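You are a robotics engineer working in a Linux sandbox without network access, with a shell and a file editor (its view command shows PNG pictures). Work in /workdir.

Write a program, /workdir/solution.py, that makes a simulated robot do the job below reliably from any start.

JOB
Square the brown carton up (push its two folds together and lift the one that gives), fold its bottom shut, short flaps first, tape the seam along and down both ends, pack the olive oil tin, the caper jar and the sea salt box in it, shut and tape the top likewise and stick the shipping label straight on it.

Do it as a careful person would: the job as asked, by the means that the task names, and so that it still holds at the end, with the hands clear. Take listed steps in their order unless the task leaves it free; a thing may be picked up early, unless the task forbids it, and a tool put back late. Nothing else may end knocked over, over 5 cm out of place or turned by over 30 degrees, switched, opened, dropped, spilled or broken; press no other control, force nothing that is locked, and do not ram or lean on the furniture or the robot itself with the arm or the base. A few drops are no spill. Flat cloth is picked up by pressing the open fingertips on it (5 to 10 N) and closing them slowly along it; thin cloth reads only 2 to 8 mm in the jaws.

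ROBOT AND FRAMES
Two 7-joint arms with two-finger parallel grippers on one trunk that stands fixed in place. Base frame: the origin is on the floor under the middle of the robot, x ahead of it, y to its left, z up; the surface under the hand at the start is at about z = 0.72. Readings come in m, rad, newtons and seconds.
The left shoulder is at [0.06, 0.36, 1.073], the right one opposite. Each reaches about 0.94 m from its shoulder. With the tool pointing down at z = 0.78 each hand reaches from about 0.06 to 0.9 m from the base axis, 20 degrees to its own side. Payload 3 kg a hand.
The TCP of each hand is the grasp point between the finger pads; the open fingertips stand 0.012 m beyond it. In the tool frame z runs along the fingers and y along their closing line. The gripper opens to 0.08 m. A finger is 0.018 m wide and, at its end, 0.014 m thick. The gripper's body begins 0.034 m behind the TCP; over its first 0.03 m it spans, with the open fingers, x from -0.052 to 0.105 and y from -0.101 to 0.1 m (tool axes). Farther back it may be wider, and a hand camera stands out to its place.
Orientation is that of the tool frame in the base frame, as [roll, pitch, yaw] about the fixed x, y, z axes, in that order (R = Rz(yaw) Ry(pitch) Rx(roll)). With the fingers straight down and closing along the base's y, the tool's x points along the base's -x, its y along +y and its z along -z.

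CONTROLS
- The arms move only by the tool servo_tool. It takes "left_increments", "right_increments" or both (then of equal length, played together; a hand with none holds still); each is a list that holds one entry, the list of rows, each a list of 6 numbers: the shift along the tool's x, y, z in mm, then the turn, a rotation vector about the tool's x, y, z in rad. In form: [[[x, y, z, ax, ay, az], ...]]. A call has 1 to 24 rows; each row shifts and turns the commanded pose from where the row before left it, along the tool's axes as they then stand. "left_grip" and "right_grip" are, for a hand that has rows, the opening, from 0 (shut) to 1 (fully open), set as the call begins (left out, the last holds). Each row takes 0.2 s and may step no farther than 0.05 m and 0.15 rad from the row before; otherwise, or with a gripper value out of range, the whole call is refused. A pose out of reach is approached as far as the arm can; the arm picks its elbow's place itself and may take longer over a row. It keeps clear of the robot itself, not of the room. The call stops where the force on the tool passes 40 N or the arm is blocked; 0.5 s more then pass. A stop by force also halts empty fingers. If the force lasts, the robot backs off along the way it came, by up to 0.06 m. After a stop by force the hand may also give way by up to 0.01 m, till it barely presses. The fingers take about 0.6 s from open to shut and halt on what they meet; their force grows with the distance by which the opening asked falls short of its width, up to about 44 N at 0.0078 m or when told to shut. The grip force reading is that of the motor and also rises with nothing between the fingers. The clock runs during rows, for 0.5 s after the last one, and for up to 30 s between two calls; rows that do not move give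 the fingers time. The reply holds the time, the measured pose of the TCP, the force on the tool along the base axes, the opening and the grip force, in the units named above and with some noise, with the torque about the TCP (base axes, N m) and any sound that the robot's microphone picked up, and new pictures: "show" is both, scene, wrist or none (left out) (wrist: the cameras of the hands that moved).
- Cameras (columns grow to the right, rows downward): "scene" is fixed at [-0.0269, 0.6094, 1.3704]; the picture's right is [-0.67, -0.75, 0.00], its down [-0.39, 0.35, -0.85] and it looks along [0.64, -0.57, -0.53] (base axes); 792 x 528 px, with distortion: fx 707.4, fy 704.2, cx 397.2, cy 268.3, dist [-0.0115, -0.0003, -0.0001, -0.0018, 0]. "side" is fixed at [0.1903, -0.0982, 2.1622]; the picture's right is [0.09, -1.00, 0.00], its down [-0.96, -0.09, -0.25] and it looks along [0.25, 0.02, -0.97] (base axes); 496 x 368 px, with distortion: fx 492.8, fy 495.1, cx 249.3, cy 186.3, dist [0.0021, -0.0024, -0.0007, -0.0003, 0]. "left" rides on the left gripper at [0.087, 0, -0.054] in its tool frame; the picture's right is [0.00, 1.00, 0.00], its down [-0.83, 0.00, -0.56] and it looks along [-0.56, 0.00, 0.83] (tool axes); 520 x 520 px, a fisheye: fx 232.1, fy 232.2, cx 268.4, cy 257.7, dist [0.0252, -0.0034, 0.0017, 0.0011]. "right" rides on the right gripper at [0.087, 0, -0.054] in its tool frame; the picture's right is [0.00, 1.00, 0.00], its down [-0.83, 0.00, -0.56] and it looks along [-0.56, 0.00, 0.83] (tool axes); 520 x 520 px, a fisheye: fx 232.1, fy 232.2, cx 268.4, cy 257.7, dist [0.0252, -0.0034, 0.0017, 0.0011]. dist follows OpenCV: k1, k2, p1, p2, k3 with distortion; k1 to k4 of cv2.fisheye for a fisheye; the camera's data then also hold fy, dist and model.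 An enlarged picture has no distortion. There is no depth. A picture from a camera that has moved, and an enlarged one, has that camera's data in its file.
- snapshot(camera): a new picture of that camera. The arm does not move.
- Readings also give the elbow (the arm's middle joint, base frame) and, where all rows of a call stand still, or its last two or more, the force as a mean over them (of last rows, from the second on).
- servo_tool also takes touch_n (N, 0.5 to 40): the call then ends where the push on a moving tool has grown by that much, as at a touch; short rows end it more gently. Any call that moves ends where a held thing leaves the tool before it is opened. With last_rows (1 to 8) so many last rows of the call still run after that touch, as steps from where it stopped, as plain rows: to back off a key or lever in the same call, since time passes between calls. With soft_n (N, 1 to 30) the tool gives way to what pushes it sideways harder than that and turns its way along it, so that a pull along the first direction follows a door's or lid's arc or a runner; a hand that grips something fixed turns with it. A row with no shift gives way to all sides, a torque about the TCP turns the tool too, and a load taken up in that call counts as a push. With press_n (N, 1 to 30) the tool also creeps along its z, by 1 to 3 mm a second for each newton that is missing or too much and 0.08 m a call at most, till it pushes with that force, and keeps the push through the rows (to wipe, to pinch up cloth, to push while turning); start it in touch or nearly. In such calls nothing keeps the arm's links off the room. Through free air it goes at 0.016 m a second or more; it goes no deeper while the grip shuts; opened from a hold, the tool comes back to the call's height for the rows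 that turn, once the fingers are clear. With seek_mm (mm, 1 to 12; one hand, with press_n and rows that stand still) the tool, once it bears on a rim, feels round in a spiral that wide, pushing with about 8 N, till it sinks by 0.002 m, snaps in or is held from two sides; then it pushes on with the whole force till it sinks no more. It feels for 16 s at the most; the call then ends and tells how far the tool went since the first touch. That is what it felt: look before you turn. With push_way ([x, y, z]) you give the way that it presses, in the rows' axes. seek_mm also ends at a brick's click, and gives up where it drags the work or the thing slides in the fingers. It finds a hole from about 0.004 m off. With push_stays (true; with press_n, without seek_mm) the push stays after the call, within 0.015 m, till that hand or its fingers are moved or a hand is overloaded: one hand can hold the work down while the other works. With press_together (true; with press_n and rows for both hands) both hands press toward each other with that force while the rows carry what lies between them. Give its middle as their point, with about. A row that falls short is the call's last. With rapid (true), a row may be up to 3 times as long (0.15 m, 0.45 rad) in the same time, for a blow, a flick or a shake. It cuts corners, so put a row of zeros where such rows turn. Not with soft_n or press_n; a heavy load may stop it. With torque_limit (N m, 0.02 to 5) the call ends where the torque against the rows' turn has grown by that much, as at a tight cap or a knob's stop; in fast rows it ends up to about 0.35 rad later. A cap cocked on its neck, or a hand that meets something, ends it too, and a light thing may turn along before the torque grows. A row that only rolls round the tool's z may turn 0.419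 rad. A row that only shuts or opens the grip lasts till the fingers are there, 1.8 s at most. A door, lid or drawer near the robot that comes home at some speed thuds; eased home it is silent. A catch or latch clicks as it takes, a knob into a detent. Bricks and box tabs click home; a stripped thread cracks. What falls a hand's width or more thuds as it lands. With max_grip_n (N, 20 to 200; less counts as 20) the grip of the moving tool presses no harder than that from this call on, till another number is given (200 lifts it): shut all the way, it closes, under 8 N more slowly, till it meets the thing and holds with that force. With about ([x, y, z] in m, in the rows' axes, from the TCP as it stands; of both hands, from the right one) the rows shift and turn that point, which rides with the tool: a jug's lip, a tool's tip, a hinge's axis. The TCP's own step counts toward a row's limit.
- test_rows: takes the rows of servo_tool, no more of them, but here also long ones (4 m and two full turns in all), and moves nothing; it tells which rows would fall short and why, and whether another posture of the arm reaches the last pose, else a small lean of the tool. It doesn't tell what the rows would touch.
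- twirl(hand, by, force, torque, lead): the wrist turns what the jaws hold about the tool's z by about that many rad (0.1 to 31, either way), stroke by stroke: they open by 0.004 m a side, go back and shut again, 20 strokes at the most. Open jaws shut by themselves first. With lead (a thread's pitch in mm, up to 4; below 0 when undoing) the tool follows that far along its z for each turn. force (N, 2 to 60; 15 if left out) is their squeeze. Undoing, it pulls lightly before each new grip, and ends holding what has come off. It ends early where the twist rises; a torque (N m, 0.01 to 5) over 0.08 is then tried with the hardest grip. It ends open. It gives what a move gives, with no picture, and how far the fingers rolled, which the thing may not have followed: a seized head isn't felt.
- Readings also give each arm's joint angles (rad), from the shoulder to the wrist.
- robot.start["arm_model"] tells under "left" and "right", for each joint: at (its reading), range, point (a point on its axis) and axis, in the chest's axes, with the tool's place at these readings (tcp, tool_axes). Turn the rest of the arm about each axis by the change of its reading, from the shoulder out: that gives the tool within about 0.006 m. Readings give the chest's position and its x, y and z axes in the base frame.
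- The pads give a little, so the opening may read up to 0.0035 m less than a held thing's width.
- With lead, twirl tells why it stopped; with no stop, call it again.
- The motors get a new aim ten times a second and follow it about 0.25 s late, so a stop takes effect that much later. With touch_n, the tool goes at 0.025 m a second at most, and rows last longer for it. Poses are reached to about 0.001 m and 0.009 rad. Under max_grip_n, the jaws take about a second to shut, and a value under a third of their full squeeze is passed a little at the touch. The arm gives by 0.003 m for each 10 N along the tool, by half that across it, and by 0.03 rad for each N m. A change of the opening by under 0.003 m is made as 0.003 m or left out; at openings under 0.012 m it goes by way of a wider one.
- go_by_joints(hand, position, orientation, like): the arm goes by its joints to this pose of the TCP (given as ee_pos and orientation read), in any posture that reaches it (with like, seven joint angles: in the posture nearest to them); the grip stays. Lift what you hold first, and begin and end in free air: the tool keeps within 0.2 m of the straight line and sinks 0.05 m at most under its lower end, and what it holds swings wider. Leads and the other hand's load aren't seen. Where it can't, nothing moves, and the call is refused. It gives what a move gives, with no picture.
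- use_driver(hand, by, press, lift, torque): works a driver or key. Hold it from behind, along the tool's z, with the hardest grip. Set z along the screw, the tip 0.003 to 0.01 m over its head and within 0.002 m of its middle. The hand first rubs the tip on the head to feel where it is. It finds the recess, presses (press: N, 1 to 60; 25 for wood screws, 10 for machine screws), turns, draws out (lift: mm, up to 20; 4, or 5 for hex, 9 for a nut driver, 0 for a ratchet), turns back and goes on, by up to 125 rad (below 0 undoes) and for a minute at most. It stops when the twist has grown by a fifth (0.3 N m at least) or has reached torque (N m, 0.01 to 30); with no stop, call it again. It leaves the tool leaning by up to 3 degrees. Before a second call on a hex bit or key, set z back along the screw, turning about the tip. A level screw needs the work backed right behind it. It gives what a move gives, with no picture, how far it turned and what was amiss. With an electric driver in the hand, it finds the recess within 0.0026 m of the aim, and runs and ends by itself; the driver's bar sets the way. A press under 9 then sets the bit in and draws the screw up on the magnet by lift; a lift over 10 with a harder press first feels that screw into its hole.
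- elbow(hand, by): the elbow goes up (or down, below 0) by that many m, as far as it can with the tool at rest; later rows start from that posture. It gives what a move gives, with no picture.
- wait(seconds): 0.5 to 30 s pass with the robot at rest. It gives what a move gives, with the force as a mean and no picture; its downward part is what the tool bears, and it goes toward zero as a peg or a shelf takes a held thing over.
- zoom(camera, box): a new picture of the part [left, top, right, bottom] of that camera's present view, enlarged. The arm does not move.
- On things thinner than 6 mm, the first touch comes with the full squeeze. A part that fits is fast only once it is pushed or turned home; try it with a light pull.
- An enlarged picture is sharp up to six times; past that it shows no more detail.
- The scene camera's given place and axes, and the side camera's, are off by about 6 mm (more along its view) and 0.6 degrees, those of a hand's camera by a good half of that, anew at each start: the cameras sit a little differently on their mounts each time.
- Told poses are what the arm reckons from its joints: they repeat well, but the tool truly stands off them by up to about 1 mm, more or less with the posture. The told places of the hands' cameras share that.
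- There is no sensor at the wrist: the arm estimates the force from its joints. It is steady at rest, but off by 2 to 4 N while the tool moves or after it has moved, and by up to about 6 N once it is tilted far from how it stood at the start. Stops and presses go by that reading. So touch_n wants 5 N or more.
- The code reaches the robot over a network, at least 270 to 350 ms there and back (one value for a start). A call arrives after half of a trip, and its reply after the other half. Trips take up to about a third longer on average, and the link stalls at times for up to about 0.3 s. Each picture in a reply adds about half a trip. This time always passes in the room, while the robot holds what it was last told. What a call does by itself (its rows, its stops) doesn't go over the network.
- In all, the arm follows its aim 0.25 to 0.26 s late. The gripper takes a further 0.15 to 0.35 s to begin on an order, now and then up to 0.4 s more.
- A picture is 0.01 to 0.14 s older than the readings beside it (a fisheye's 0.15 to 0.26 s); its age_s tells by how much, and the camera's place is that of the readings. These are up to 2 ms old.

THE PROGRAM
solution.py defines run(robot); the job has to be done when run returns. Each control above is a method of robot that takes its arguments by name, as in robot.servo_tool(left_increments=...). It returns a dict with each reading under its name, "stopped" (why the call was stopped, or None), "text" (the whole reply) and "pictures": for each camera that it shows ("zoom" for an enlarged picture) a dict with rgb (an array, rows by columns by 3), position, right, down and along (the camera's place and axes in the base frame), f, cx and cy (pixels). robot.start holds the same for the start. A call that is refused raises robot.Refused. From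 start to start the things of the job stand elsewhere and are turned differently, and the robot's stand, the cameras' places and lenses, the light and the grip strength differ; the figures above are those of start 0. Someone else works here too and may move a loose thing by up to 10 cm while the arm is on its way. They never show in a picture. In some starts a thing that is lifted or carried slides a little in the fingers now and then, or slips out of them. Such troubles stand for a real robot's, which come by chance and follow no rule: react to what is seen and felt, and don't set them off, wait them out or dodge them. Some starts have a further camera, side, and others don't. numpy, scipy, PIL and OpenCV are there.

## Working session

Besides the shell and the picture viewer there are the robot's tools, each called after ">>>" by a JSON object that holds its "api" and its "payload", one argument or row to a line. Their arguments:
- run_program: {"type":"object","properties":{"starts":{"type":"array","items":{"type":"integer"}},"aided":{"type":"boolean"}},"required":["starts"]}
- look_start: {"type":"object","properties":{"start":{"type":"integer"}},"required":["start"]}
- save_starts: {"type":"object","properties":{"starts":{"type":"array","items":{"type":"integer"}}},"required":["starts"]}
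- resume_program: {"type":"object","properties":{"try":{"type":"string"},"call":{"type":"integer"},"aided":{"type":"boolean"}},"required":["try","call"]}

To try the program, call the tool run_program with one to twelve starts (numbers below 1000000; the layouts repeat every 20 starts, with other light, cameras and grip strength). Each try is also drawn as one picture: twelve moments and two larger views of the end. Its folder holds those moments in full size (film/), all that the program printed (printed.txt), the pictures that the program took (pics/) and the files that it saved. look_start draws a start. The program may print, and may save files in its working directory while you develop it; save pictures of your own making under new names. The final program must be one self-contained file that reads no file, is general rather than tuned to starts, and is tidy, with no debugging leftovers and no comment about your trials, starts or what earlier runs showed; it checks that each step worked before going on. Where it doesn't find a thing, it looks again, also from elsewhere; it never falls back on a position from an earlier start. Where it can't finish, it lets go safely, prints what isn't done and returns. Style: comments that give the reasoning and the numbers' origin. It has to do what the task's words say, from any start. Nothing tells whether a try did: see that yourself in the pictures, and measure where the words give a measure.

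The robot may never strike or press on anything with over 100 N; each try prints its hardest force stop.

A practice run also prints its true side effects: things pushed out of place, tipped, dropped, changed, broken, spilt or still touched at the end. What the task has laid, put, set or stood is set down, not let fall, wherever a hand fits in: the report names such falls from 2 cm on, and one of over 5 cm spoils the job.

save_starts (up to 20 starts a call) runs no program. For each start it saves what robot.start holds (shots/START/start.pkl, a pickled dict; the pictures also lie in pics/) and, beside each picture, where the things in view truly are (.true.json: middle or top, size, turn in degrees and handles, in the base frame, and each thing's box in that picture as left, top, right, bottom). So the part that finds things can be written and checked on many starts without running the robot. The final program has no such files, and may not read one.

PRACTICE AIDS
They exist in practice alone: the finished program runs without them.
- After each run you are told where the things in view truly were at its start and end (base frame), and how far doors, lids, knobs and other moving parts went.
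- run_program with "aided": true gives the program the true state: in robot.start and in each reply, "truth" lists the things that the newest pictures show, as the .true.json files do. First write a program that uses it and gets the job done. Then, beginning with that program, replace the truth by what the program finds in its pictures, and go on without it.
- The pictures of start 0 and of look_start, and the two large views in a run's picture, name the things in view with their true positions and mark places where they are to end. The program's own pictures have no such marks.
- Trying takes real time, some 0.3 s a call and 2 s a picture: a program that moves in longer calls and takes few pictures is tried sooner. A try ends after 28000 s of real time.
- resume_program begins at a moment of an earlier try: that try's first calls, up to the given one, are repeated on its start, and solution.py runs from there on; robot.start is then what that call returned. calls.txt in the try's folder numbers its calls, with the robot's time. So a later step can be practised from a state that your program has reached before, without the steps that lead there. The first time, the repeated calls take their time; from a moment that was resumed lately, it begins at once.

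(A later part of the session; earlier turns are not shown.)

```bash
cd /workdir/dev/src; cat f_job.py
```

```text
# ---------------------------------------------------------------- the job

# The ways that the carton stands: its model, the height of its Place, and how far
# the numbers of its shape (rise, or skew and bends) may be from what is expected.
Posture = collections.namedtuple('Posture', 'model z spread')
POSTURES = {'lying': Posture(lying_carton, TABLE, (8,)),
            'upended': Posture(standing_carton(RIM_UPENDED, 0), RIM_UPENDED, (6, 15, 10, 15, 10)),
            'on end': Posture(carton_on_end, TABLE + END, (4, 4, 4, 4)),
            'upright': Posture(standing_carton(RIM_UPRIGHT, 90), RIM_UPRIGHT, (2, 15, 10, 15, 10))}


class Job:
    def __init__(self, robot):
        self.arms, self.clouds, self.eyes = Arms(robot), Clouds(), {}
        self.room = self.posture = self.box = self.shape = self.station = self.wanted = None

    # ------------------------------------------------------------ looking

    def view(self, hand):
        picture = self.arms.call('snapshot', camera=hand)['pictures'][hand]
        if hand not in self.eyes:
            self.eyes[hand] = Eye(picture['rgb'])
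        return View(picture, self.eyes[hand])

    def views_round(self, point, hands=HANDS):
        """Pictures of a point from the left and from the right."""
        self.arms.rise(*hands)
        for hand in hands:
            self.arms.ease(hand, vantage(point, 35 + 90 * SIDE[hand]))
        return [self.view(hand) for hand in hands]

    def expect(self, posture, place, shape):
        self.posture, self.box, self.shape = posture, place.level(POSTURES[posture].z), vec(*shape)

    def carton_blocks(self):
        return POSTURES[self.posture].model(vec(*self.box.numbers, *self.shape))

    def carton_solid(self):
        blocks = self.carton_blocks()
        corners = self.box.local(np.vstack([blocks[:, 0] + blocks[:, 1:].transpose(0, 2, 1) @ pick
                                            for pick in itertools.product((0, 1), repeat=3)]))
        low, high = corners.min(0), corners.max(0)
        return prism(self.box.shifted(*(low + high)[:2] / 2), *(high - low)[:2] / 2, self.box.origin[2] + high[2])

    def see_carton(self, hands=HANDS):
        posture = POSTURES[self.posture]
        blocks = self.carton_blocks()
        middle = (blocks[:, 0] + blocks[:, 1:].sum(1) / 2).mean(0)
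        views = self.views_round(vec(*middle[:2], np.clip(blocks[:, 0, 2].max(), TABLE + 0.05, RIM_UPENDED)), hands)
        numbers, agree = self.locate(posture, vec(*self.box.numbers, *self.shape), views)
        if agree < 0.4:
            raise Trouble('the carton is not as expected')
        self.expect(self.posture, Place(*numbers[:3]), numbers[3:])

    def locate(self, posture, guess, views):
        return fit(posture.model, guess, (0.02, 0.02, 5, *posture.spread), views, 'card', reaches=(16, 12, 8, 5, 3, 2, 2))

    def survey(self):
        arms = self.arms
        arms.go(left=(vec(0.55, 0.1, 1.2), down(0)), right=(vec(0.55, -0.4, 1.2), down(0)), grip=OPEN, rest=1)
        wide = [self.view(hand) for hand in HANDS]
        self.room = room = Room(*find_table(wide))
        flat = find_flat_carton(wide[:1], room.on_table) or find_flat_carton(wide[1:], room.on_table)
        if not flat:
            raise Trouble('the flat carton is nowhere to be seen')
        # Seen with the hands turned in several ways, the carton tells how the cameras sit on them.
        near = self.views_round(flat.at(0, -HALF_W, 0.05))
        numbers, _ = fit(lying_carton, vec(*flat.numbers, 2), (0.02, 0.02, 5, 0.1), wide + near, 'card', calibrate=True)
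        self.expect('lying', Place(*numbers[:3]), numbers[3:])
        room.gun = find_gun(wide, room.on_table)
        room.label = find_label(wide, room.on_table)
        room.leaflet = find_leaflet(wide[1], room)
        for name in GOODS:
            room.goods[name] = find_good(name, wide[:1], room.on_table)
        bottom = plan_bottom(room, self.clouds)
        self.station = bottom.choice
        self.wanted = np.vstack([bottom.points, plan_top(room, self.clouds).points,
                                 plan_short_flaps(room, self.clouds, self.station).points,
                                 plan_clamping(room, self.clouds, self.station).points])

    # ------------------------------------------------------------ the goods

    def cleared(self, planner, *arguments):
        """The planner's choice, with the goods that are in its way set aside."""
        plan = planner(self.room, *arguments)
        if plan.choice is None:
            raise Trouble(f'there is no room ({planner.__name__})')
        for name in plan.blocking:
            self.set_aside(name, plan.points)
        return plan.choice

    def take(self, name, packing):
        """Grip a good and lift it clear; returns the (turn, lean) of the grip."""
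        arms, room = self.arms, self.room
        arms.park(RIGHT)
        place = room.goods[name]
        bearing = math.degrees(math.atan2(*(SHOULDER[LEFT] - place.origin)[1::-1]))
        arms.ease(LEFT, vantage(place.origin, bearing, out=0.06, up=0.24, lean=0))
        room.goods[name] = find_good(name, [self.view(LEFT)], room.on_table)
        grip = self.cleared(plan_pick, name, self.carton_solid(), packing)
        pose = good_grip(name, room.goods[name], *grip, packing)
        arms.go(left=[raised(pose, 0.2), raised(pose, 0.1)], grip=0.074, rest=1)
        room.goods[name] = refit_good(name, room.goods[name], self.view(LEFT))
        pose = good_grip(name, room.goods[name], *grip, packing)
        arms.move(left=raised(pose, 0.04))
        arms.move(left=pose, step=0.01)
        if abs(arms.grip(LEFT, 0, max_grip_n=PACKING[name].force) - GOODS[name][1]) > 0.006:
            raise Trouble(f'the {name} is not between the fingers')
        arms.move(left=raised(pose, 0.03), step=0.01)
        return grip

    def put(self, name, pose, height):
        """Carry a good over at that height and set it down."""
        arms = self.arms
        arms.move(left=raised(arms.aim[LEFT], height - arms.aim[LEFT][0][2]), step=0.03)
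        arms.go(left=raised(pose, height - pose[0][2]), step=0.03, turn=0.1)
        if arms.opening(LEFT) < GOODS[name][1] - 0.01:
            raise Trouble(f'the {name} slipped out of the fingers')
        arms.move(left=raised(pose, 0.04), step=0.02)
        arms.move(left=pose, step=CREEP, rest=1)
        arms.grip(LEFT, GOODS[name][1] + 0.007, max_grip_n=200)
        arms.move(left=raised(pose, 0.04), step=0.01)
        arms.rise(LEFT)

    def set_aside(self, name, needed):
        grip = self.take(name, False)
        spot = plan_parking(self.room, name, grip, self.carton_solid(), needed, self.wanted).choice
        if spot is None:
            raise Trouble(f'there is no room for the {name}')
        self.put(name, raised(good_grip(name, spot, *grip, False), 0.001), TABLE + 0.2)
        self.room.goods[name] = spot

    def pack(self, name):
        if plan_pick(self.room, name, self.carton_solid(), True).choice is None:
            self.set_aside(name, dots(self.carton_blocks()))
        turn, _ = self.take(name, True)
        packing = PACKING[name]
        # A tin that goes in spout first is longer by the spout on that side.
        x = packing.x - 0.012 * (name == TIN and turn == 0)
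        self.put(name, top_grip(self.box.shifted(x, 0), packing.z, packing.put_lean), 1.0)
        del self.room.goods[name]
        self.see_carton()

    # ------------------------------------------------------------ squaring and turning

    def slide_flat(self):
        arms = self.arms
        for _ in range(4):
            goal = self.cleared(plan_squaring, self.clouds, self.box)
            flat = self.box
            if goal.apart(flat) < 0.001 and abs(goal.yaw - flat.yaw) < 1:
                return
            aside, *swings = self.cleared(plan_sliding, flat, goal)

            def hands(s, at):
                return sliding(at[0], s, aside, swings[s < 0], at[1])
            arms.go(left=hands(1, (flat, 0.2)), right=hands(-1, (flat, 0.2)), grip=OPEN)
            arms.both(hands, [(flat, 0.02)])
            arms.both(hands, [(flat, 0)], step=CREEP, rest=1)
            arms.both(hands, [(place, 0) for place in between(flat, goal, 5)[1:]], step=0.01, turn=0.05, rest=1)
            arms.both(hands, [(goal, 0.02)], step=0.01)
            self.box = goal
            self.see_carton()

    def square(self):
        arms, flat = self.arms, self.box

        def hands(s, at):
            return squaring(flat, *at)[s < 0]
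        arms.go(left=raised(hands(1, (2, 0.021)), 0.12), right=raised(hands(-1, (2, 0.021)), 0.12), grip=0.05)
        arms.both(lambda s, z: raised(hands(s, (2, 0.021)), z), [0.03])
        arms.both(hands, [(2, 0.021)], step=0.007)
        arms.both(hands, [(2, 0)], step=0.002, rest=2)
        # The creases spring back by half, so the walls go to 122 degrees to rest at about 60.
        arms.both(hands, [(rise, 0) for rise in (*range(3, 10), *range(10, 63, 2), *range(65, 123, 3), *range(119, 61, -3))])
        arms.move(left=moved(arms.aim[LEFT], flat.y * 0.02 + Z * 0.01),
                  right=moved(arms.aim[RIGHT], -flat.y * 0.03 - Z * 0.005), step=CREEP)
        arms.move(left=moved(arms.aim[LEFT], flat.y * 0.02 + Z * 0.15), right=moved(arms.aim[RIGHT], -flat.y * 0.03 + Z * 0.08))
        self.expect('lying', flat.shifted(0, -SQUARE_DRIFT), [59])
        self.see_carton()
        if self.shape[0] < 45:
            raise Trouble('the carton did not rise')

    def tip_over(self, middle, point, end):
        """Pinch the level flap at point and swing the carton under the hand, from middle to end."""
        arms = self.arms
        arms.park(RIGHT)
        arms.ease(LEFT, (vec(*point[:2], CLEAR) + vec(-0.03, 0.05, 0), down(-90)))
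        way = quarter_turn(middle, end)
        for swing in (-20, -35, -8, -50):
            pinch = level_pinch(middle, point, swing)
            before = moved(pinch, -middle.x * 0.045)
            approach = [(before[0] + Z * 0.15 - middle.x * 0.02, rot(middle.y, 40) @ pinch[1]), before]
            if arms.can(LEFT, [*approach, pinch, *carried(pinch, middle.origin, way)]):
                break
        arms.go(left=approach, grip=0.04)
        arms.move(left=pinch, step=SLOW)
        if not 0.0015 < arms.grip(LEFT, 0) < 0.008:
            raise Trouble('the flap is not between the fingers')
        arms.move(left=carried(pinch, middle.origin, way), step=0.018, turn=0.1)
        arms.move(left=raised(arms.aim[LEFT], -0.011), step=0.003, rest=1)
        arms.grip(LEFT, 0.03)
        arms.move(left=raised(arms.aim[LEFT], 0.05), step=0.02)

    def upend(self):
        goal = self.cleared(plan_short_flaps, self.clouds, self.station)
        flat, rise = self.box, math.radians(self.shape[0])
        lean = vec(0, -math.cos(rise), math.sin(rise)) * HALF_W
        middle = flat.shifted(0, lean[1]).level(TABLE + BOARD + lean[2])
        point = flat.at(*(2 * lean + vec(0.021 - HEIGHT / 2 - FLAP, 0.017, 1.5 * BOARD)))
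        self.tip_over(middle, point, goal.shifted(0, 0, -90).level(RIM_UPENDED - HEIGHT / 2))
        self.expect('upended', goal, [90 - self.shape[0], 0, 0, 0, 0])
        self.see_carton()

    def nudge(self, goal):
        """Turn the carton on the spot and push it across its seam, between the fingers of both hands."""
        arms, box = self.arms, self.box
        goal = goal.level(box.origin[2])
        turned = Place(*box.origin[:2], goal.yaw, box.origin[2])
        arms.go(left=raised(nudging(box, 1, 0.04), 0.12), right=raised(nudging(box, -1, 0.04), 0.12), grip=OPEN)
        arms.both(lambda s, gap: nudging(box, s, gap), [0.02], step=0.02)
        arms.both(lambda s, gap: nudging(box, s, gap), [0.001], step=CREEP)
        arms.both(lambda s, place: nudging(place, s, 0), between(box, turned, 12) + [goal], step=0.01, rest=1)
        arms.both(lambda s, gap: nudging(goal, s, gap), [0.02], step=0.01)
        self.box = goal
        self.see_carton()

    def lay_on_end(self):
        arms = self.arms
        self.nudge(self.cleared(plan_clamping, self.clouds, self.box))
        goal = self.cleared(plan_on_end, self.clouds, self.box)
        box = self.box
        arms.go(left=raised(clamping(box, 1, 0.04), 0.12), right=raised(clamping(box, -1, 0.04), 0.12), grip=0.05)
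        arms.both(lambda s, gap: clamping(box, s, gap), [0.02], step=0.025)
        # 5 mm into each wall make 8 N, which hold the empty carton.
        arms.both(lambda s, gap: clamping(box, s, gap), [-0.005], step=0.003, rest=2)
        middle = box.level(RIM_UPENDED - HEIGHT / 2)
        way = quarter_turn(middle, goal.level(TABLE + END))
        arms.move(**{hand: carried(arms.aim[hand], middle.origin, way) for hand in HANDS}, step=0.014, turn=0.09)
        arms.move(**{hand: raised(arms.aim[hand], -0.012) for hand in HANDS}, step=0.003, rest=1)
        arms.move(**{hand: [moved(arms.aim[hand], goal.y * SIDE[hand] * 0.025),
                            moved(arms.aim[hand], goal.y * SIDE[hand] * 0.06 + Z * 0.15)] for hand in HANDS}, step=0.025)
        self.expect('on end', goal, [0, 0, 0, 0])
        self.see_carton()

    def stand_up(self):
        goal = self.cleared(plan_top, self.clouds)
        point = self.box.at(0.016 - HEIGHT / 2 + SHORT_DROP - FLAP, 0, HALF_L + BOARD / 2)
        self.tip_over(self.box, point, goal.shifted(0, 0, 3).level(TABLE + BOARD + HEIGHT / 2))
        self.expect('upright', goal, [0, 0, 0, 0, 0])
        self.see_carton()

    # ------------------------------------------------------------ flaps

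    def fold_bottom_short(self):
        arms, box = self.arms, self.box

        def hands(s, at):
            return short_push(box, s, *at)
        arms.go(left=raised(hands(1, (0, 0.04)), 0.12), right=raised(hands(-1, (0, 0.04)), 0.12), grip=OPEN)
        arms.both(hands, [(0, 0.03)], step=0.03)
        arms.both(hands, [(0, 0)], step=0.005)
        # A crease keeps 55 % of its bend, so they go to 150 degrees to rest nearly level.
        arms.both(hands, [(bend, 0) for bend in (*range(3, 31, 3), *range(35, 151, 5))], rest=2)
        arms.both(hands, [(bend, 0.002) for bend in range(145, 49, -8)])
        self.expect('upended', box, [0, 82, 0, 82, 0])
        self.see_carton()
        if min(self.shape[1], self.shape[3]) < 45 or abs(self.shape[0]) > 10:
            raise Trouble('the short flaps did not fold')

    def shift_to_station(self):
        arms = self.arms
        goal = self.cleared(plan_bottom, self.clouds).level(RIM_UPENDED)
        pinch = upright_pinch(self.box, 1)
        arms.park(RIGHT)
        arms.go(left=raised(pinch, 0.1), grip=0.04)
        arms.move(left=pinch, step=SLOW)
        if not 0.0015 < arms.grip(LEFT, 0) < 0.008:
            raise Trouble('the flap is not between the fingers')
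        arms.move(left=raised(upright_pinch(goal, 1), 0.001), step=0.015, turn=0.08, rest=1)
        arms.grip(LEFT, 0.04)
        self.box = goal
        self.see_carton()

    def splay(self):
        """Bend the long flaps outward, out of the way of the hand that packs."""
        arms, box = self.arms, self.box

        def hands(s, at):
            return splaying(box, s, *at)
        arms.go(left=raised(hands(1, (0, 0)), 0.1), right=raised(hands(-1, (0, 0)), 0.1), grip=0.06)
        arms.both(lambda s, z: raised(hands(s, (0, 0.018)), z), [0.04], step=0.02)
        arms.both(hands, [(0, 0.018), *((bend, 0) for bend in (*range(0, -31, -3), *range(-35, -141, -5)))], step=0.005, rest=2)
        arms.both(hands, [(bend, 0.003) for bend in range(-140, -59, 8)], step=0.02)
        self.expect('upright', box, [0, 0, -77, 0, -77])
        self.see_carton()
        if max(self.shape[2], self.shape[4]) > -60:
            raise Trouble('the long flaps did not stay out')

    def unsplay(self):
        arms, box = self.arms, self.box
        start = min(self.shape[2], self.shape[4])

        def hands(s, at):
            return unsplaying(box, s, *at)
        arms.go(left=raised(hands(1, (start, 0.015)), 0.15), right=raised(hands(-1, (start, 0.015)), 0.15), grip=0.06)
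        arms.both(lambda s, z: raised(hands(s, (start, 0.015)), z), [0.04])
        arms.both(hands, [(start, 0.015)], step=0.008)
        # They spring back by 25 degrees.
        arms.both(hands, [(bend, 0) for bend in (*np.arange(start, 23, 4), 24)], step=0.005, rest=2)
        arms.both(hands, [(bend, 0) for bend in range(24, -25, -8)])
        self.expect('upright', box, [0, 0, -2, 0, -2])
        self.see_carton()

    def fold_top_short(self):
        arms, box = self.arms, self.box
        arms.park(RIGHT)
        # The near flap can go deep, over the jar; the far one meets the salt box soon after 100 degrees.
        for s, deepest in ((-1, 112), (1, 101)):
            arms.go(left=short_press(box, s, 0, 0.08), grip=0)
            arms.move(left=short_press(box, s, 0, 0.015), step=0.02)
            arms.move(left=short_press(box, s, 0), step=0.003)
            arms.move(left=[short_press(box, s, bend) for bend in (*range(2, 41, 2), *range(43, deepest + 1, 3))], rest=2)
            arms.move(left=[*(short_press(box, s, bend, 0.003) for bend in range(deepest, 45, -8)), short_press(box, s, 45, 0.1)])
        self.expect('upright', box, [0, 52, -2, 58, -2])
        self.see_carton()

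    def fold_long(self):
        """Shut the long flaps over the short ones; ends with the left hand holding both down."""
        arms, box = self.arms, self.box
        bends = range(2, 39, 2)
        arms.go(right=moved(long_press(box, -1, 0, 0.1), -box.y * 0.14), grip=0.06)
        # The long flaps jam on short ones that are not level, so the left hand holds those down at first.
        arms.go(left=hold_short(box, 0.12, 0.01, 18), grip=OPEN)
        arms.move(left=hold_short(box, 0.055, 0.01, 18), step=0.02)
        arms.move(left=[hold_short(box, 0.006, 0.008, 18), hold_short(box, 0.004, -0.005, 18), hold_short(box, 0, -0.005, 5),
                        hold_short(box, -0.006)], step=0.005, turn=0.05)
        arms.move(right=[moved(long_press(box, -1, 0, 0.02), -box.y * 0.05), long_press(box, -1, 0, 0.015)])
        arms.move(right=[long_press(box, -1, bend) for bend in (0, *bends)], step=0.003)
        arms.move(left=[hold_short(box, 0.07), moved(hold_short(box, 0.12), box.y * 0.04)], step=0.02)
        arms.move(left=long_press(box, 1, 0, 0.012), grip=0.06)
        arms.move(left=[long_press(box, 1, bend) for bend in (0, *bends)], step=0.003)
        arms.both(lambda s, bend: long_press(box, s, bend), range(41, 93, 3), rest=2)
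        hold = hold_long(box, -0.008)

        def letting_go(s):
            return [*(long_press(box, s, bend, 0.004) for bend in range(85, 34, -8)), moved(long_press(box, s, 35, 0.03), box.y * s * 0.03)]
        if self.posture == 'upended':
            # The empty carton stays put only if the hold comes down evenly on both flaps.
            arms.move(left=letting_go(1), right=letting_go(-1))
            arms.go(left=hold_long(box, 0.14), right=moved(arms.aim[RIGHT], Z * 0.1 - box.y * 0.1), grip=OPEN)
            arms.move(left=hold_long(box, 0.06), step=0.02)
            arms.move(left=hold, step=0.005, rest=2)
        else:
            # The top's short flaps would push the long ones open again, so the right hand keeps its flap down meanwhile.
            arms.move(right=moved(long_press(box, -1, 92), box.axes @ vec(0.045, -0.012, 0)), step=0.008)
            arms.move(left=letting_go(1))
            arms.go(left=backed(hold, 0.12), grip=OPEN)
            arms.move(left=backed(hold, 0.03), step=0.01)
            arms.move(left=hold, step=CREEP, rest=2)
            arms.move(right=[backed(arms.aim[RIGHT], 0.05), raised(backed(arms.aim[RIGHT], 0.08), 0.12)], step=0.02)
        self.expect(self.posture, box, [0, 90, 90, 90, 90])
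        self.see_carton([RIGHT])

    # ------------------------------------------------------------ tape and label

    def take_gun(self):
        arms, room = self.arms, self.room
        arms.ease(RIGHT, vantage(room.gun.at(0.06, 0), room.gun.yaw + 180, out=0.02, up=0.22, lean=0))
        room.gun = find_gun([self.view(RIGHT)], room.on_table)
        pose = holding((room.gun.origin, room.gun.axes), GUN_GRASP)
        arms.go(right=raised(pose, 0.06), grip=0.05)
        arms.move(right=pose, step=SLOW)
        if abs(arms.grip(RIGHT, 0) - 0.022) > 0.004:
            raise Trouble('the tape gun is not between the fingers')
        arms.move(right=raised(pose, 0.04), step=0.01)
        arms.move(right=raised(pose, 0.36), step=0.03)

    def put_gun(self):
        arms, gun = self.arms, self.room.gun
        pose = holding((gun.origin, gun.axes), GUN_GRASP)
        arms.go(right=raised(pose, 0.36), step=0.03, turn=0.1)
        arms.move(right=raised(pose, 0.025), step=0.03)
        arms.move(right=raised(pose, 0.001), step=CREEP, rest=1)
        arms.grip(RIGHT, 0.05)
        arms.rise(RIGHT)

    def roll_tape(self):
        """One strip: up the far end, along the seam and down the near end."""
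        arms, box, r = self.arms, self.box, ROLLER_R

        def gun(x, z, lean):
            return holding(gun_at(box, x, z, lean), GUN_GRASP)
        arms.go(right=[moved(gun(0.06, 0.11, -10), -box.y * 0.1), gun(END + 0.02, 0.08, -15), gun(END + 0.03, 0.02, -25)],
                step=0.03, turn=0.1)
        arms.move(right=gun(END + r + 0.012, -0.03, -25), step=0.02)
        # The long gun gives: 9 mm into the wall and 4 mm into the top make the 5 N that stick the tape.
        arms.move(right=gun(END + r - 0.009, -0.03, -25), step=0.003, rest=2)
        arms.heard = ''
        # The roller clears the step at the ends of the flaps: pushed ahead of the hand, it would jam there.
        arms.move(right=[gun(END + r - 0.009, -0.004, -25), gun(END + r - 0.006, 0.006, -24), gun(END + 0.004, r + 0.005, -20),
                         gun(END - 0.012, r + 0.005, -12), gun(END - 0.018, r - 0.004, -10), gun(0.05, r - 0.004, -5)],
                  step=0.005, rest=2)
        if 'rip' not in arms.heard:
            raise Trouble('the tape did not come off the roll')
        # The first 55 mm of tape hold the flaps, so the left hand can make way.
        arms.move(left=hold_long(box, 0.04), step=0.01)
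        arms.go(left=[moved(hold_long(box, 0.08), box.y * 0.15), moved(hold_side(box, 0.08), box.y * 0.1), hold_side(box, 0.015)])
        arms.move(left=hold_side(box, -0.008), step=0.003, rest=2)
        arms.move(right=[gun(-0.04, r - 0.004, 15), gun(0.01 - END, r - 0.004, 30)], step=0.008)
        # On the near end the gun leans far over, or its blade would meet the tape.
        arms.move(right=[gun(-END - r / 2, r - 0.005, 40), gun(-END - r - 0.004, 0.002, 54), gun(-END - r - 0.004, -0.006, 54),
                         gun(-END - r + 0.006, -0.008, 54), gun(-END - r + 0.006, -0.052, 54)], step=0.0035, rest=2)
        arms.heard = ''
        for lean in (44, 40, 36):
            arms.move(right=gun(-END - r + 0.005, -0.052, lean), turn=0.03, rest=2)
            if 'snap' in arms.heard:
                break
        arms.move(right=gun(-END - 0.03, -0.052, lean), step=CREEP)
        arms.move(right=[gun(-END - 0.04, 0.05, 30), moved(gun(-END, 0.08, 0), -box.y * 0.2)], step=0.03, turn=0.1)
        arms.move(left=hold_side(box, 0.05), step=0.02)

    def tape(self):
        self.take_gun()
        self.roll_tape()
        self.arms.park(LEFT)
        self.put_gun()
        self.see_carton()

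    def stick_label(self):
        arms, room = self.arms, self.room
        goal = self.cleared(plan_labelling, self.clouds, self.box)
        if goal is not self.box:
            self.nudge(goal)
        box = self.box
        arms.park(RIGHT)
        arms.ease(LEFT, vantage(room.label.origin, 150, out=0.08, up=0.18, lean=0))
        room.label = find_label([self.view(LEFT)], room.on_table)
        fetch, pull = label_way(room.label)
        arms.go(left=[raised(fetch[0], 0.15), fetch[0]], grip=0.04)
        arms.move(left=fetch[1], step=0.01)
        arms.move(left=fetch[2:], step=0.005, rest=1)
        arms.grip(LEFT, 0)
        arms.move(left=pull, step=0.005)
        # As on the leaflet, it goes in the middle of one half of the top. It hangs at 47 degrees:
        # its far end touches first, and then the hand lets it down.
        spot = box.shifted(LABEL_L / 2, HALF_W + BOARD - LABEL_W / 2)

        def laying(x, z, pitch):
            return label_pinch(spot, x, 0, z, pitch)
        arms.go(left=laying(-0.067, 0.11, 35), step=0.02, turn=0.07, rest=3)
        arms.move(left=[laying(-0.067, 0.069, 35), laying(-0.078, 0.054, 35), laying(-0.086, 0.038, 40),
                        laying(-0.089, 0.025, 48), laying(-0.088, 0.017, 55)], step=CREEP, turn=0.04, rest=2)
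        arms.grip(LEFT, 0.012)
        arms.move(left=laying(-0.118, 0.02, 55), step=0.003, rest=2)
        arms.move(left=[laying(-0.135, 0.035, 55), laying(-0.135, 0.1, 70)], step=0.01)
        arms.go(left=top_grip(spot.shifted(-0.019, 0), RIM_UPRIGHT + 0.08, 0), grip=0.03)
        for x in (-0.019, -0.057, -0.09):
            pressing = top_grip(spot.shifted(x, 0), RIM_UPRIGHT - 0.003, 0)
            arms.move(left=raised(pressing, 0.025), step=0.02)
            arms.move(left=pressing, step=CREEP, rest=2)
            arms.move(left=raised(pressing, 0.03), step=0.01)
        self.see_carton()

    def steps(self):
        return [('finding the things', self.survey),
                ('making room', self.slide_flat),
                ('squaring the carton', self.square),
                ('turning its bottom up', self.upend),
                ('folding the short bottom flaps', self.fold_bottom_short),
                ('moving it to where it is taped', self.shift_to_station),
                ('folding the long bottom flaps', self.fold_long),
                ('taping the bottom', self.tape),
                ('laying it on its end', self.lay_on_end),
                ('standing it on its bottom', self.stand_up),
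                ('opening the top', self.splay),
                *((f'packing the {name}', lambda name=name: self.pack(name)) for name in GOODS),
                ('raising the long top flaps', self.unsplay),
                ('folding the short top flaps', self.fold_top_short),
                ('folding the long top flaps', self.fold_long),
                ('taping the top', self.tape),
                ('sticking the label on', self.stick_label)]
```

```bash
cd /workdir/dev; cat v3.py x1.py; ls ../runs | tail -8
```

```text
import glob,json,time,sys,pickle
exec(''.join(open(f).read() for f in sorted(glob.glob('/workdir/dev/src/[a-f]_*.py'))))
np.set_printoptions(precision=2,suppress=True,linewidth=200)
def rd(p): return glob.glob(f'/workdir/runs/{p}*')[0]
def lv(run,name):
    n=rd(run)+'/'+name; p=json.load(open(n+'.json')); p['rgb']=cv2.imread(n+'.png')[...,::-1].copy()
    e=object.__new__(Eye); e.cast=np.float32(p['cast']); e.table_level=p['level']; e.mount=np.array(p['mount'])
    v=View(p,e); v.truth=p['truth']; return v
def draw(v,blocks,k=2):
    im=cv2.resize(v.picture['rgb'][...,::-1],None,fx=k,fy=k,interpolation=cv2.INTER_CUBIC)
    for u in v.project(Outline(blocks,v).points(blocks))[0]: cv2.circle(im,tuple(int(x) for x in (u+.5)*k),1,(0,255,0),-1)
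    return im
def shots(job,tag,cams=('scene','left')):
    for c in cams:
        r=job.arms.call('snapshot',camera=c); cv2.imwrite(f'x{tag}_{c}.png',r['pictures'][c]['rgb'][...,::-1])
    t=D.truth; a=job.arms
    print(tag,fm(np.array(t['brown carton']['centre'])*1000),t['brown carton']['yaw'],t['brown carton']['tilt'],'gun',t['red tape gun']['tilt'],fm(np.array(t['red tape gun']['centre'])*1000),'F',fm(a.force(RIGHT),1),'o%.1f'%(a.opening(RIGHT)*1000),a.heard); a.heard=''
def test(self):
    arms, box, r = self.arms, self.box, ROLLER_R
    arms.aim[RIGHT]=holding(gun_at(box,END + r - 0.009, -0.03, -25), GUN_GRASP)
    gun=lambda x,z,lean: holding(gun_at(box, x, z, lean), GUN_GRASP)
    corner = [gun(END + (r - 0.008) * math.cos(a), (r - 0.004) * math.sin(a), -25 + 10 * math.sin(a)) for a in np.linspace(0, math.pi / 2, 6)]
    shots(self,0,('scene','left'))
    for i,w in enumerate(([gun(END + r - 0.009, 0, -25)],corner,[gun(0.095,r-0.004,-14)],[gun(0.08,r-0.004,-12.5)])):
        arms.move(right=w,step=0.005,rest=2); shots(self,i+1,('scene','left'))
        p=arms.call('zoom',camera='scene',box=[380,150,680,400])['pictures']['zoom']; cv2.imwrite(f'xz{i}.png',p['rgb'][...,::-1])
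Job.steps=lambda self:[('t',lambda:0)]*7+[('test',lambda:test(self))]
055_start5
056_start5
057_start5
058_start5
059_start5
060_start5
061_start5
062_start5
```

```bash
cd /workdir; dev/L 220 | tail -50; ls runs/062_start5 | head -100 | tr '\n' ' '; tail -14 runs/062_start5/q.txt | cut -c1-200; dev/M 3 520 z_scene z_left z_right
```

```text
/workdir/runs/062_start5
[6] folding the long bottom flaps #74 t178
  #91 see (490,-205,38.5) d(8,-4) (2,83,87,87,89) a0.87 e(-0.1,0.4,0.0)max0.7 dyaw0.5 kbf=90 fbf=90 ftf=6 lbf=90 lw=88 rbf=90
[7] taping the bottom #91 t228
  find_gun gun (471,-508,10.7) e(1.7,0.6,0.7)
  #115 servo heard: snap
  #129 see (491,-206,38.9) d(1,-1) (2,81,110,80,71) a0.73 e(-0.3,0.4,0.0)max0.8 dyaw-0.1 kbf=90 fbf=90 lbf=90 lw=88 rbf=90
[8] laying it on its end #129 t337
  plan_clamping (491,-206,0.0)  0.0s
  #139 see (490,-205,-0.2) d(-0,1) (2,79,113,79,68) a0.58 e(-0.3,0.8,0.0)max1.4 dyaw-0.2 kbf=90 fbf=90 lbf=90 lw=88 rbf=90
  plan_on_end (490,-175,-10.0)  0.0s
  #151 see (490,-178,-10.2) d(-1,-2) (-0,-2,-0,2) a0.61 e(-0.7,-1.9,0.3)max3.5 dyaw-0.2 kbf=90 fbf=90 lbf=90 rbf=90
[9] standing it on its bottom #151 t387
  plan_top (468,-170,41.2)  0.0s
  #167 see (465,-168,42.3) d(-3,2) (-2,-0,1,1,2) a0.90 e(0.1,-0.6,0.3)max0.9 dyaw0.3 kbf=90 fbf=90 lw=88 rbf=90
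[10] opening the top #167 t429
  #178 see (464,-167,42.3) d(-1,1) (-2,0,-77,0,-73) a0.81 e(-0.4,-0.1,0.3)max0.9 dyaw0.3 kbf=90 ktf=-74 fbf=90 ftf=-77 lw=88 rbf=90
[11] packing the olive oil tin #178 t455
  plan_pick (180, -14)  0.0s
  find_good tin (418,161,-37.3) e(1.7,-1.3,0.7)
  plan_pick (180, -14)  0.0s
  refit_good tin (418,161,-37.9) e(1.6,-1.8,0.1)
  #200 moved olive oil tin (422,160,740)->(484,-150,747) yaw-139.0 tilt3
  #201 see (464,-167,42.2) d(-0,-0) (-2,-0,-76,3,-74) a0.83 e(-0.5,-0.1,0.3)max1.1 dyaw0.2 kbf=90 ktf=-74 fbf=90 ftf=-77 lbf=90 lw=88
[12] packing the caper jar #201 t506
  plan_pick (30, 16)  0.0s
  find_good jar (596,135,0.0) e(0.6,-1.2,0.0)
  plan_pick (75, 16)  0.0s
  refit_good jar (596,136,0.0) e(-0.2,-0.3,0.0)
  #222 moved caper jar (596,136,753)->(411,-216,760) yaw-52.0 tilt0
  #223 see (464,-167,42.2) d(0,0) (-2,0,-77,-1,-73) a0.85 e(-0.5,0.1,0.3)max1.2 dyaw0.2 kbf=90 ktf=-74 fbf=90 ftf=-77 lbf=90 lw=88
[13] packing the sea salt box #223 t557
  plan_pick (0, 0)  0.0s
  find_good box (755,87,81.5) e(0.8,-0.3,0.5)
  plan_pick (0, 0)  0.0s
  refit_good box (754,88,81.3) e(0.2,-0.9,0.3)
  #244 moved sea salt box (755,88,740)->(471,-162,786) yaw-137.0 tilt3
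  #245 see (464,-167,42.2) d(0,-0) (-2,-1,-76,-1,-73) a0.84 e(-0.4,-0.2,0.3)max1.0 dyaw0.2 kbf=90 ktf=-74 fbf=90 ftf=-77 lbf=90 lw=88
[14] raising the long top flaps #245 t608
  #256 see (465,-168,42.3) d(1,-1) (-2,-1,-2,-0,0) a0.89 e(-0.2,-0.5,0.3)max1.1 dyaw0.3 kbf=90 fbf=90 lbf=90 lw=88
[15] folding the short top flaps #256 t629
  #275 see (465,-168,42.3) d(-0,0) (-2,48,-2,54,0) a0.92 e(-0.4,-0.4,0.3)max1.1 dyaw0.3 kbf=90 fbf=90 lbf=90 ltf=55 lw=88 rtf=48
[16] folding the long top flaps #275 t685
  #285 servo stops so far: 1, the hardest at 44 N | stopped in row 11 (left hand): the force on the tool passed its limit at 44 N (the readings are from after the stop); the commanded pose is now the measured one
FAILED #285 Trouble('stopped in row 11 (left hand): the force on the tool passed its limit at 44 N (the readings are from after the stop); the commanded pose is now the measured one')
run:1797 fold_long:1564 both:339 move:324 
calls.txt film film.png fits.txt log.txt pics printed.txt q.txt solution.py state10.pkl state11.pkl state12.pkl state13.pkl state14.pkl state15.pkl state16.pkl state6.pkl state7.pkl state8.pkl state9.pkl v091r.json v091r.png v093r.json v093r.png v128l.json v128l.png v129r.json v129r.png v138l.json v138l.png v139r.json v139r.png v150l.json v150l.png v151r.json v151r.png v166l.json v166l.png v167r.json v167r.png v177l.json v177l.png v178r.json v178r.png v183l.json v183l.png v185l.json v185l.png v200l.json v200l.png v201r.json v201r.png v206l.json v206l.png v208l.json v208l.png v222l.json v222l.png v223r.json v223r.png v228l.json v228l.png v230l.json v230l.png v244l.json v244l.png v245r.json v245r.png v255l.json v255l.png v256r.json v256r.png v274l.json v274l.png v275r.json v275r.png z_left.png z_right.png z_scene.png 270 675 servo L(501,-109,977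) F(2,-1,0) o0.0 q(0.3,0.5,0.5,1.8,0.3,1.0,-0.3) R(450,-650,1100) F(-1,0,2) o60.2 q(0.1,-0.3,-0.7,2.2,-0.2,1.1,-0.8)
271 676 servo L(500,-109,1100) F(1,-0,1) o0.0 q(0.3,0.3,0.5,1.6,0.3,1.3,-0.2) R(450,-650,1100) F(-0,-1,0) o60.2 q(0.1,-0.3,-0.7,2.2,-0.2,1.1,-0.8)
272 679 go_by L(396,-70,1059) F(1,-2,0) o0.0 q(0.7,-0.1,0.2,2.4,0.1,0.6,-0.1) R(450,-650,1100) F(-0,-2,1) o60.2 q(0.1,-0.3,-0.7,2.2,-0.2,1.1,-0.8)
273 685 go_by L(396,-70,1059) F(1,-3,0) o0.0 q(0.7,-0.1,0.2,2.3,0.1,0.6,-0.1) R(534,-267,1059) F(2,-1,2) o60.2 q(-1.5,0.7,1.8,2.2,-0.4,1.2,-1.7)
276 688 servo L(396,-70,1059) F(0,-2,-0) o0.0 q(0.7,-0.1,0.2,2.3,0.1,0.6,-0.1) R(611,-330,1000) F(-0,-0,2) o60.2 q(-1.2,0.8,1.4,1.9,-0.5,1.3,-1.9)
277 689 servo L(454,-138,972) F(1,-1,3) o80.0 q(0.6,0.3,0.2,2.0,0.4,0.8,-0.3) R(611,-329,1000) F(-2,-2,1) o60.2 q(-1.2,0.8,1.4,1.9,-0.5,1.3,-1.9)
278 691 servo L(454,-137,907) F(1,-0,2) o80.0 q(0.6,0.4,0.2,2.0,0.4,0.6,-0.3) R(611,-329,1000) F(-2,1,1) o60.2 q(-1.2,0.8,1.4,1.9,-0.5,1.3,-1.9)
279 696 servo L(441,-148,832) F(-3,-3,6) o79.7 q(1.0,0.6,-0.0,2.0,0.0,0.5,0.1) R(611,-329,1000) F(-2,1,1) o60.2 q(-1.2,0.8,1.4,1.9,-0.5,1.3,-1.9)
280 698 servo L(441,-148,831) F(-3,-2,6) o79.7 q(1.0,0.6,-0.0,2.0,0.0,0.5,0.1) R(516,-225,916) F(-0,-0,0) o60.2 q(-1.2,0.8,1.4,2.3,-0.6,1.0,-1.7)
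281 704 servo L(442,-148,831) F(-2,-3,5) o79.7 q(1.0,0.6,-0.0,2.0,0.0,0.5,0.1) R(488,-194,889) F(3,-1,3) o59.8 q(-1.2,1.0,1.4,2.3,-0.5,1.0,-1.7)
282 706 servo L(416,-116,955) F(0,-1,-1) o80.0 q(1.0,0.2,-0.1,2.1,0.0,0.6,0.1) R(488,-194,889) F(2,-2,3) o60.2 q(-1.2,1.0,1.4,2.3,-0.5,1.0,-1.7)
283 708 servo L(411,-110,912) F(2,-2,-0) o60.2 q(1.0,0.3,-0.1,2.3,-0.0,0.2,0.1) R(488,-194,889) F(2,-1,3) o60.2 q(-1.2,1.0,1.4,2.3,-0.5,1.0,-1.7)
284 713 servo L(440,-141,889) F(2,-2,3) o60.2 q(1.1,0.4,-0.2,2.3,-0.1,-0.2,0.2) R(488,-194,889) F(1,-0,3) o60.2 q(-1.2,1.0,1.4,2.3,-0.5,1.0,-1.7)
285 719 servo L(450,-155,878) F(3,-3,0) o60.2 q(1.8,0.7,-0.8,2.0,2.3,0.2,-1.7) R(478,-183,867) F(0,-4,4) o60.2 q(-1.1,1.1,1.3,2.3,-0.4,1.0,-1.8)
```

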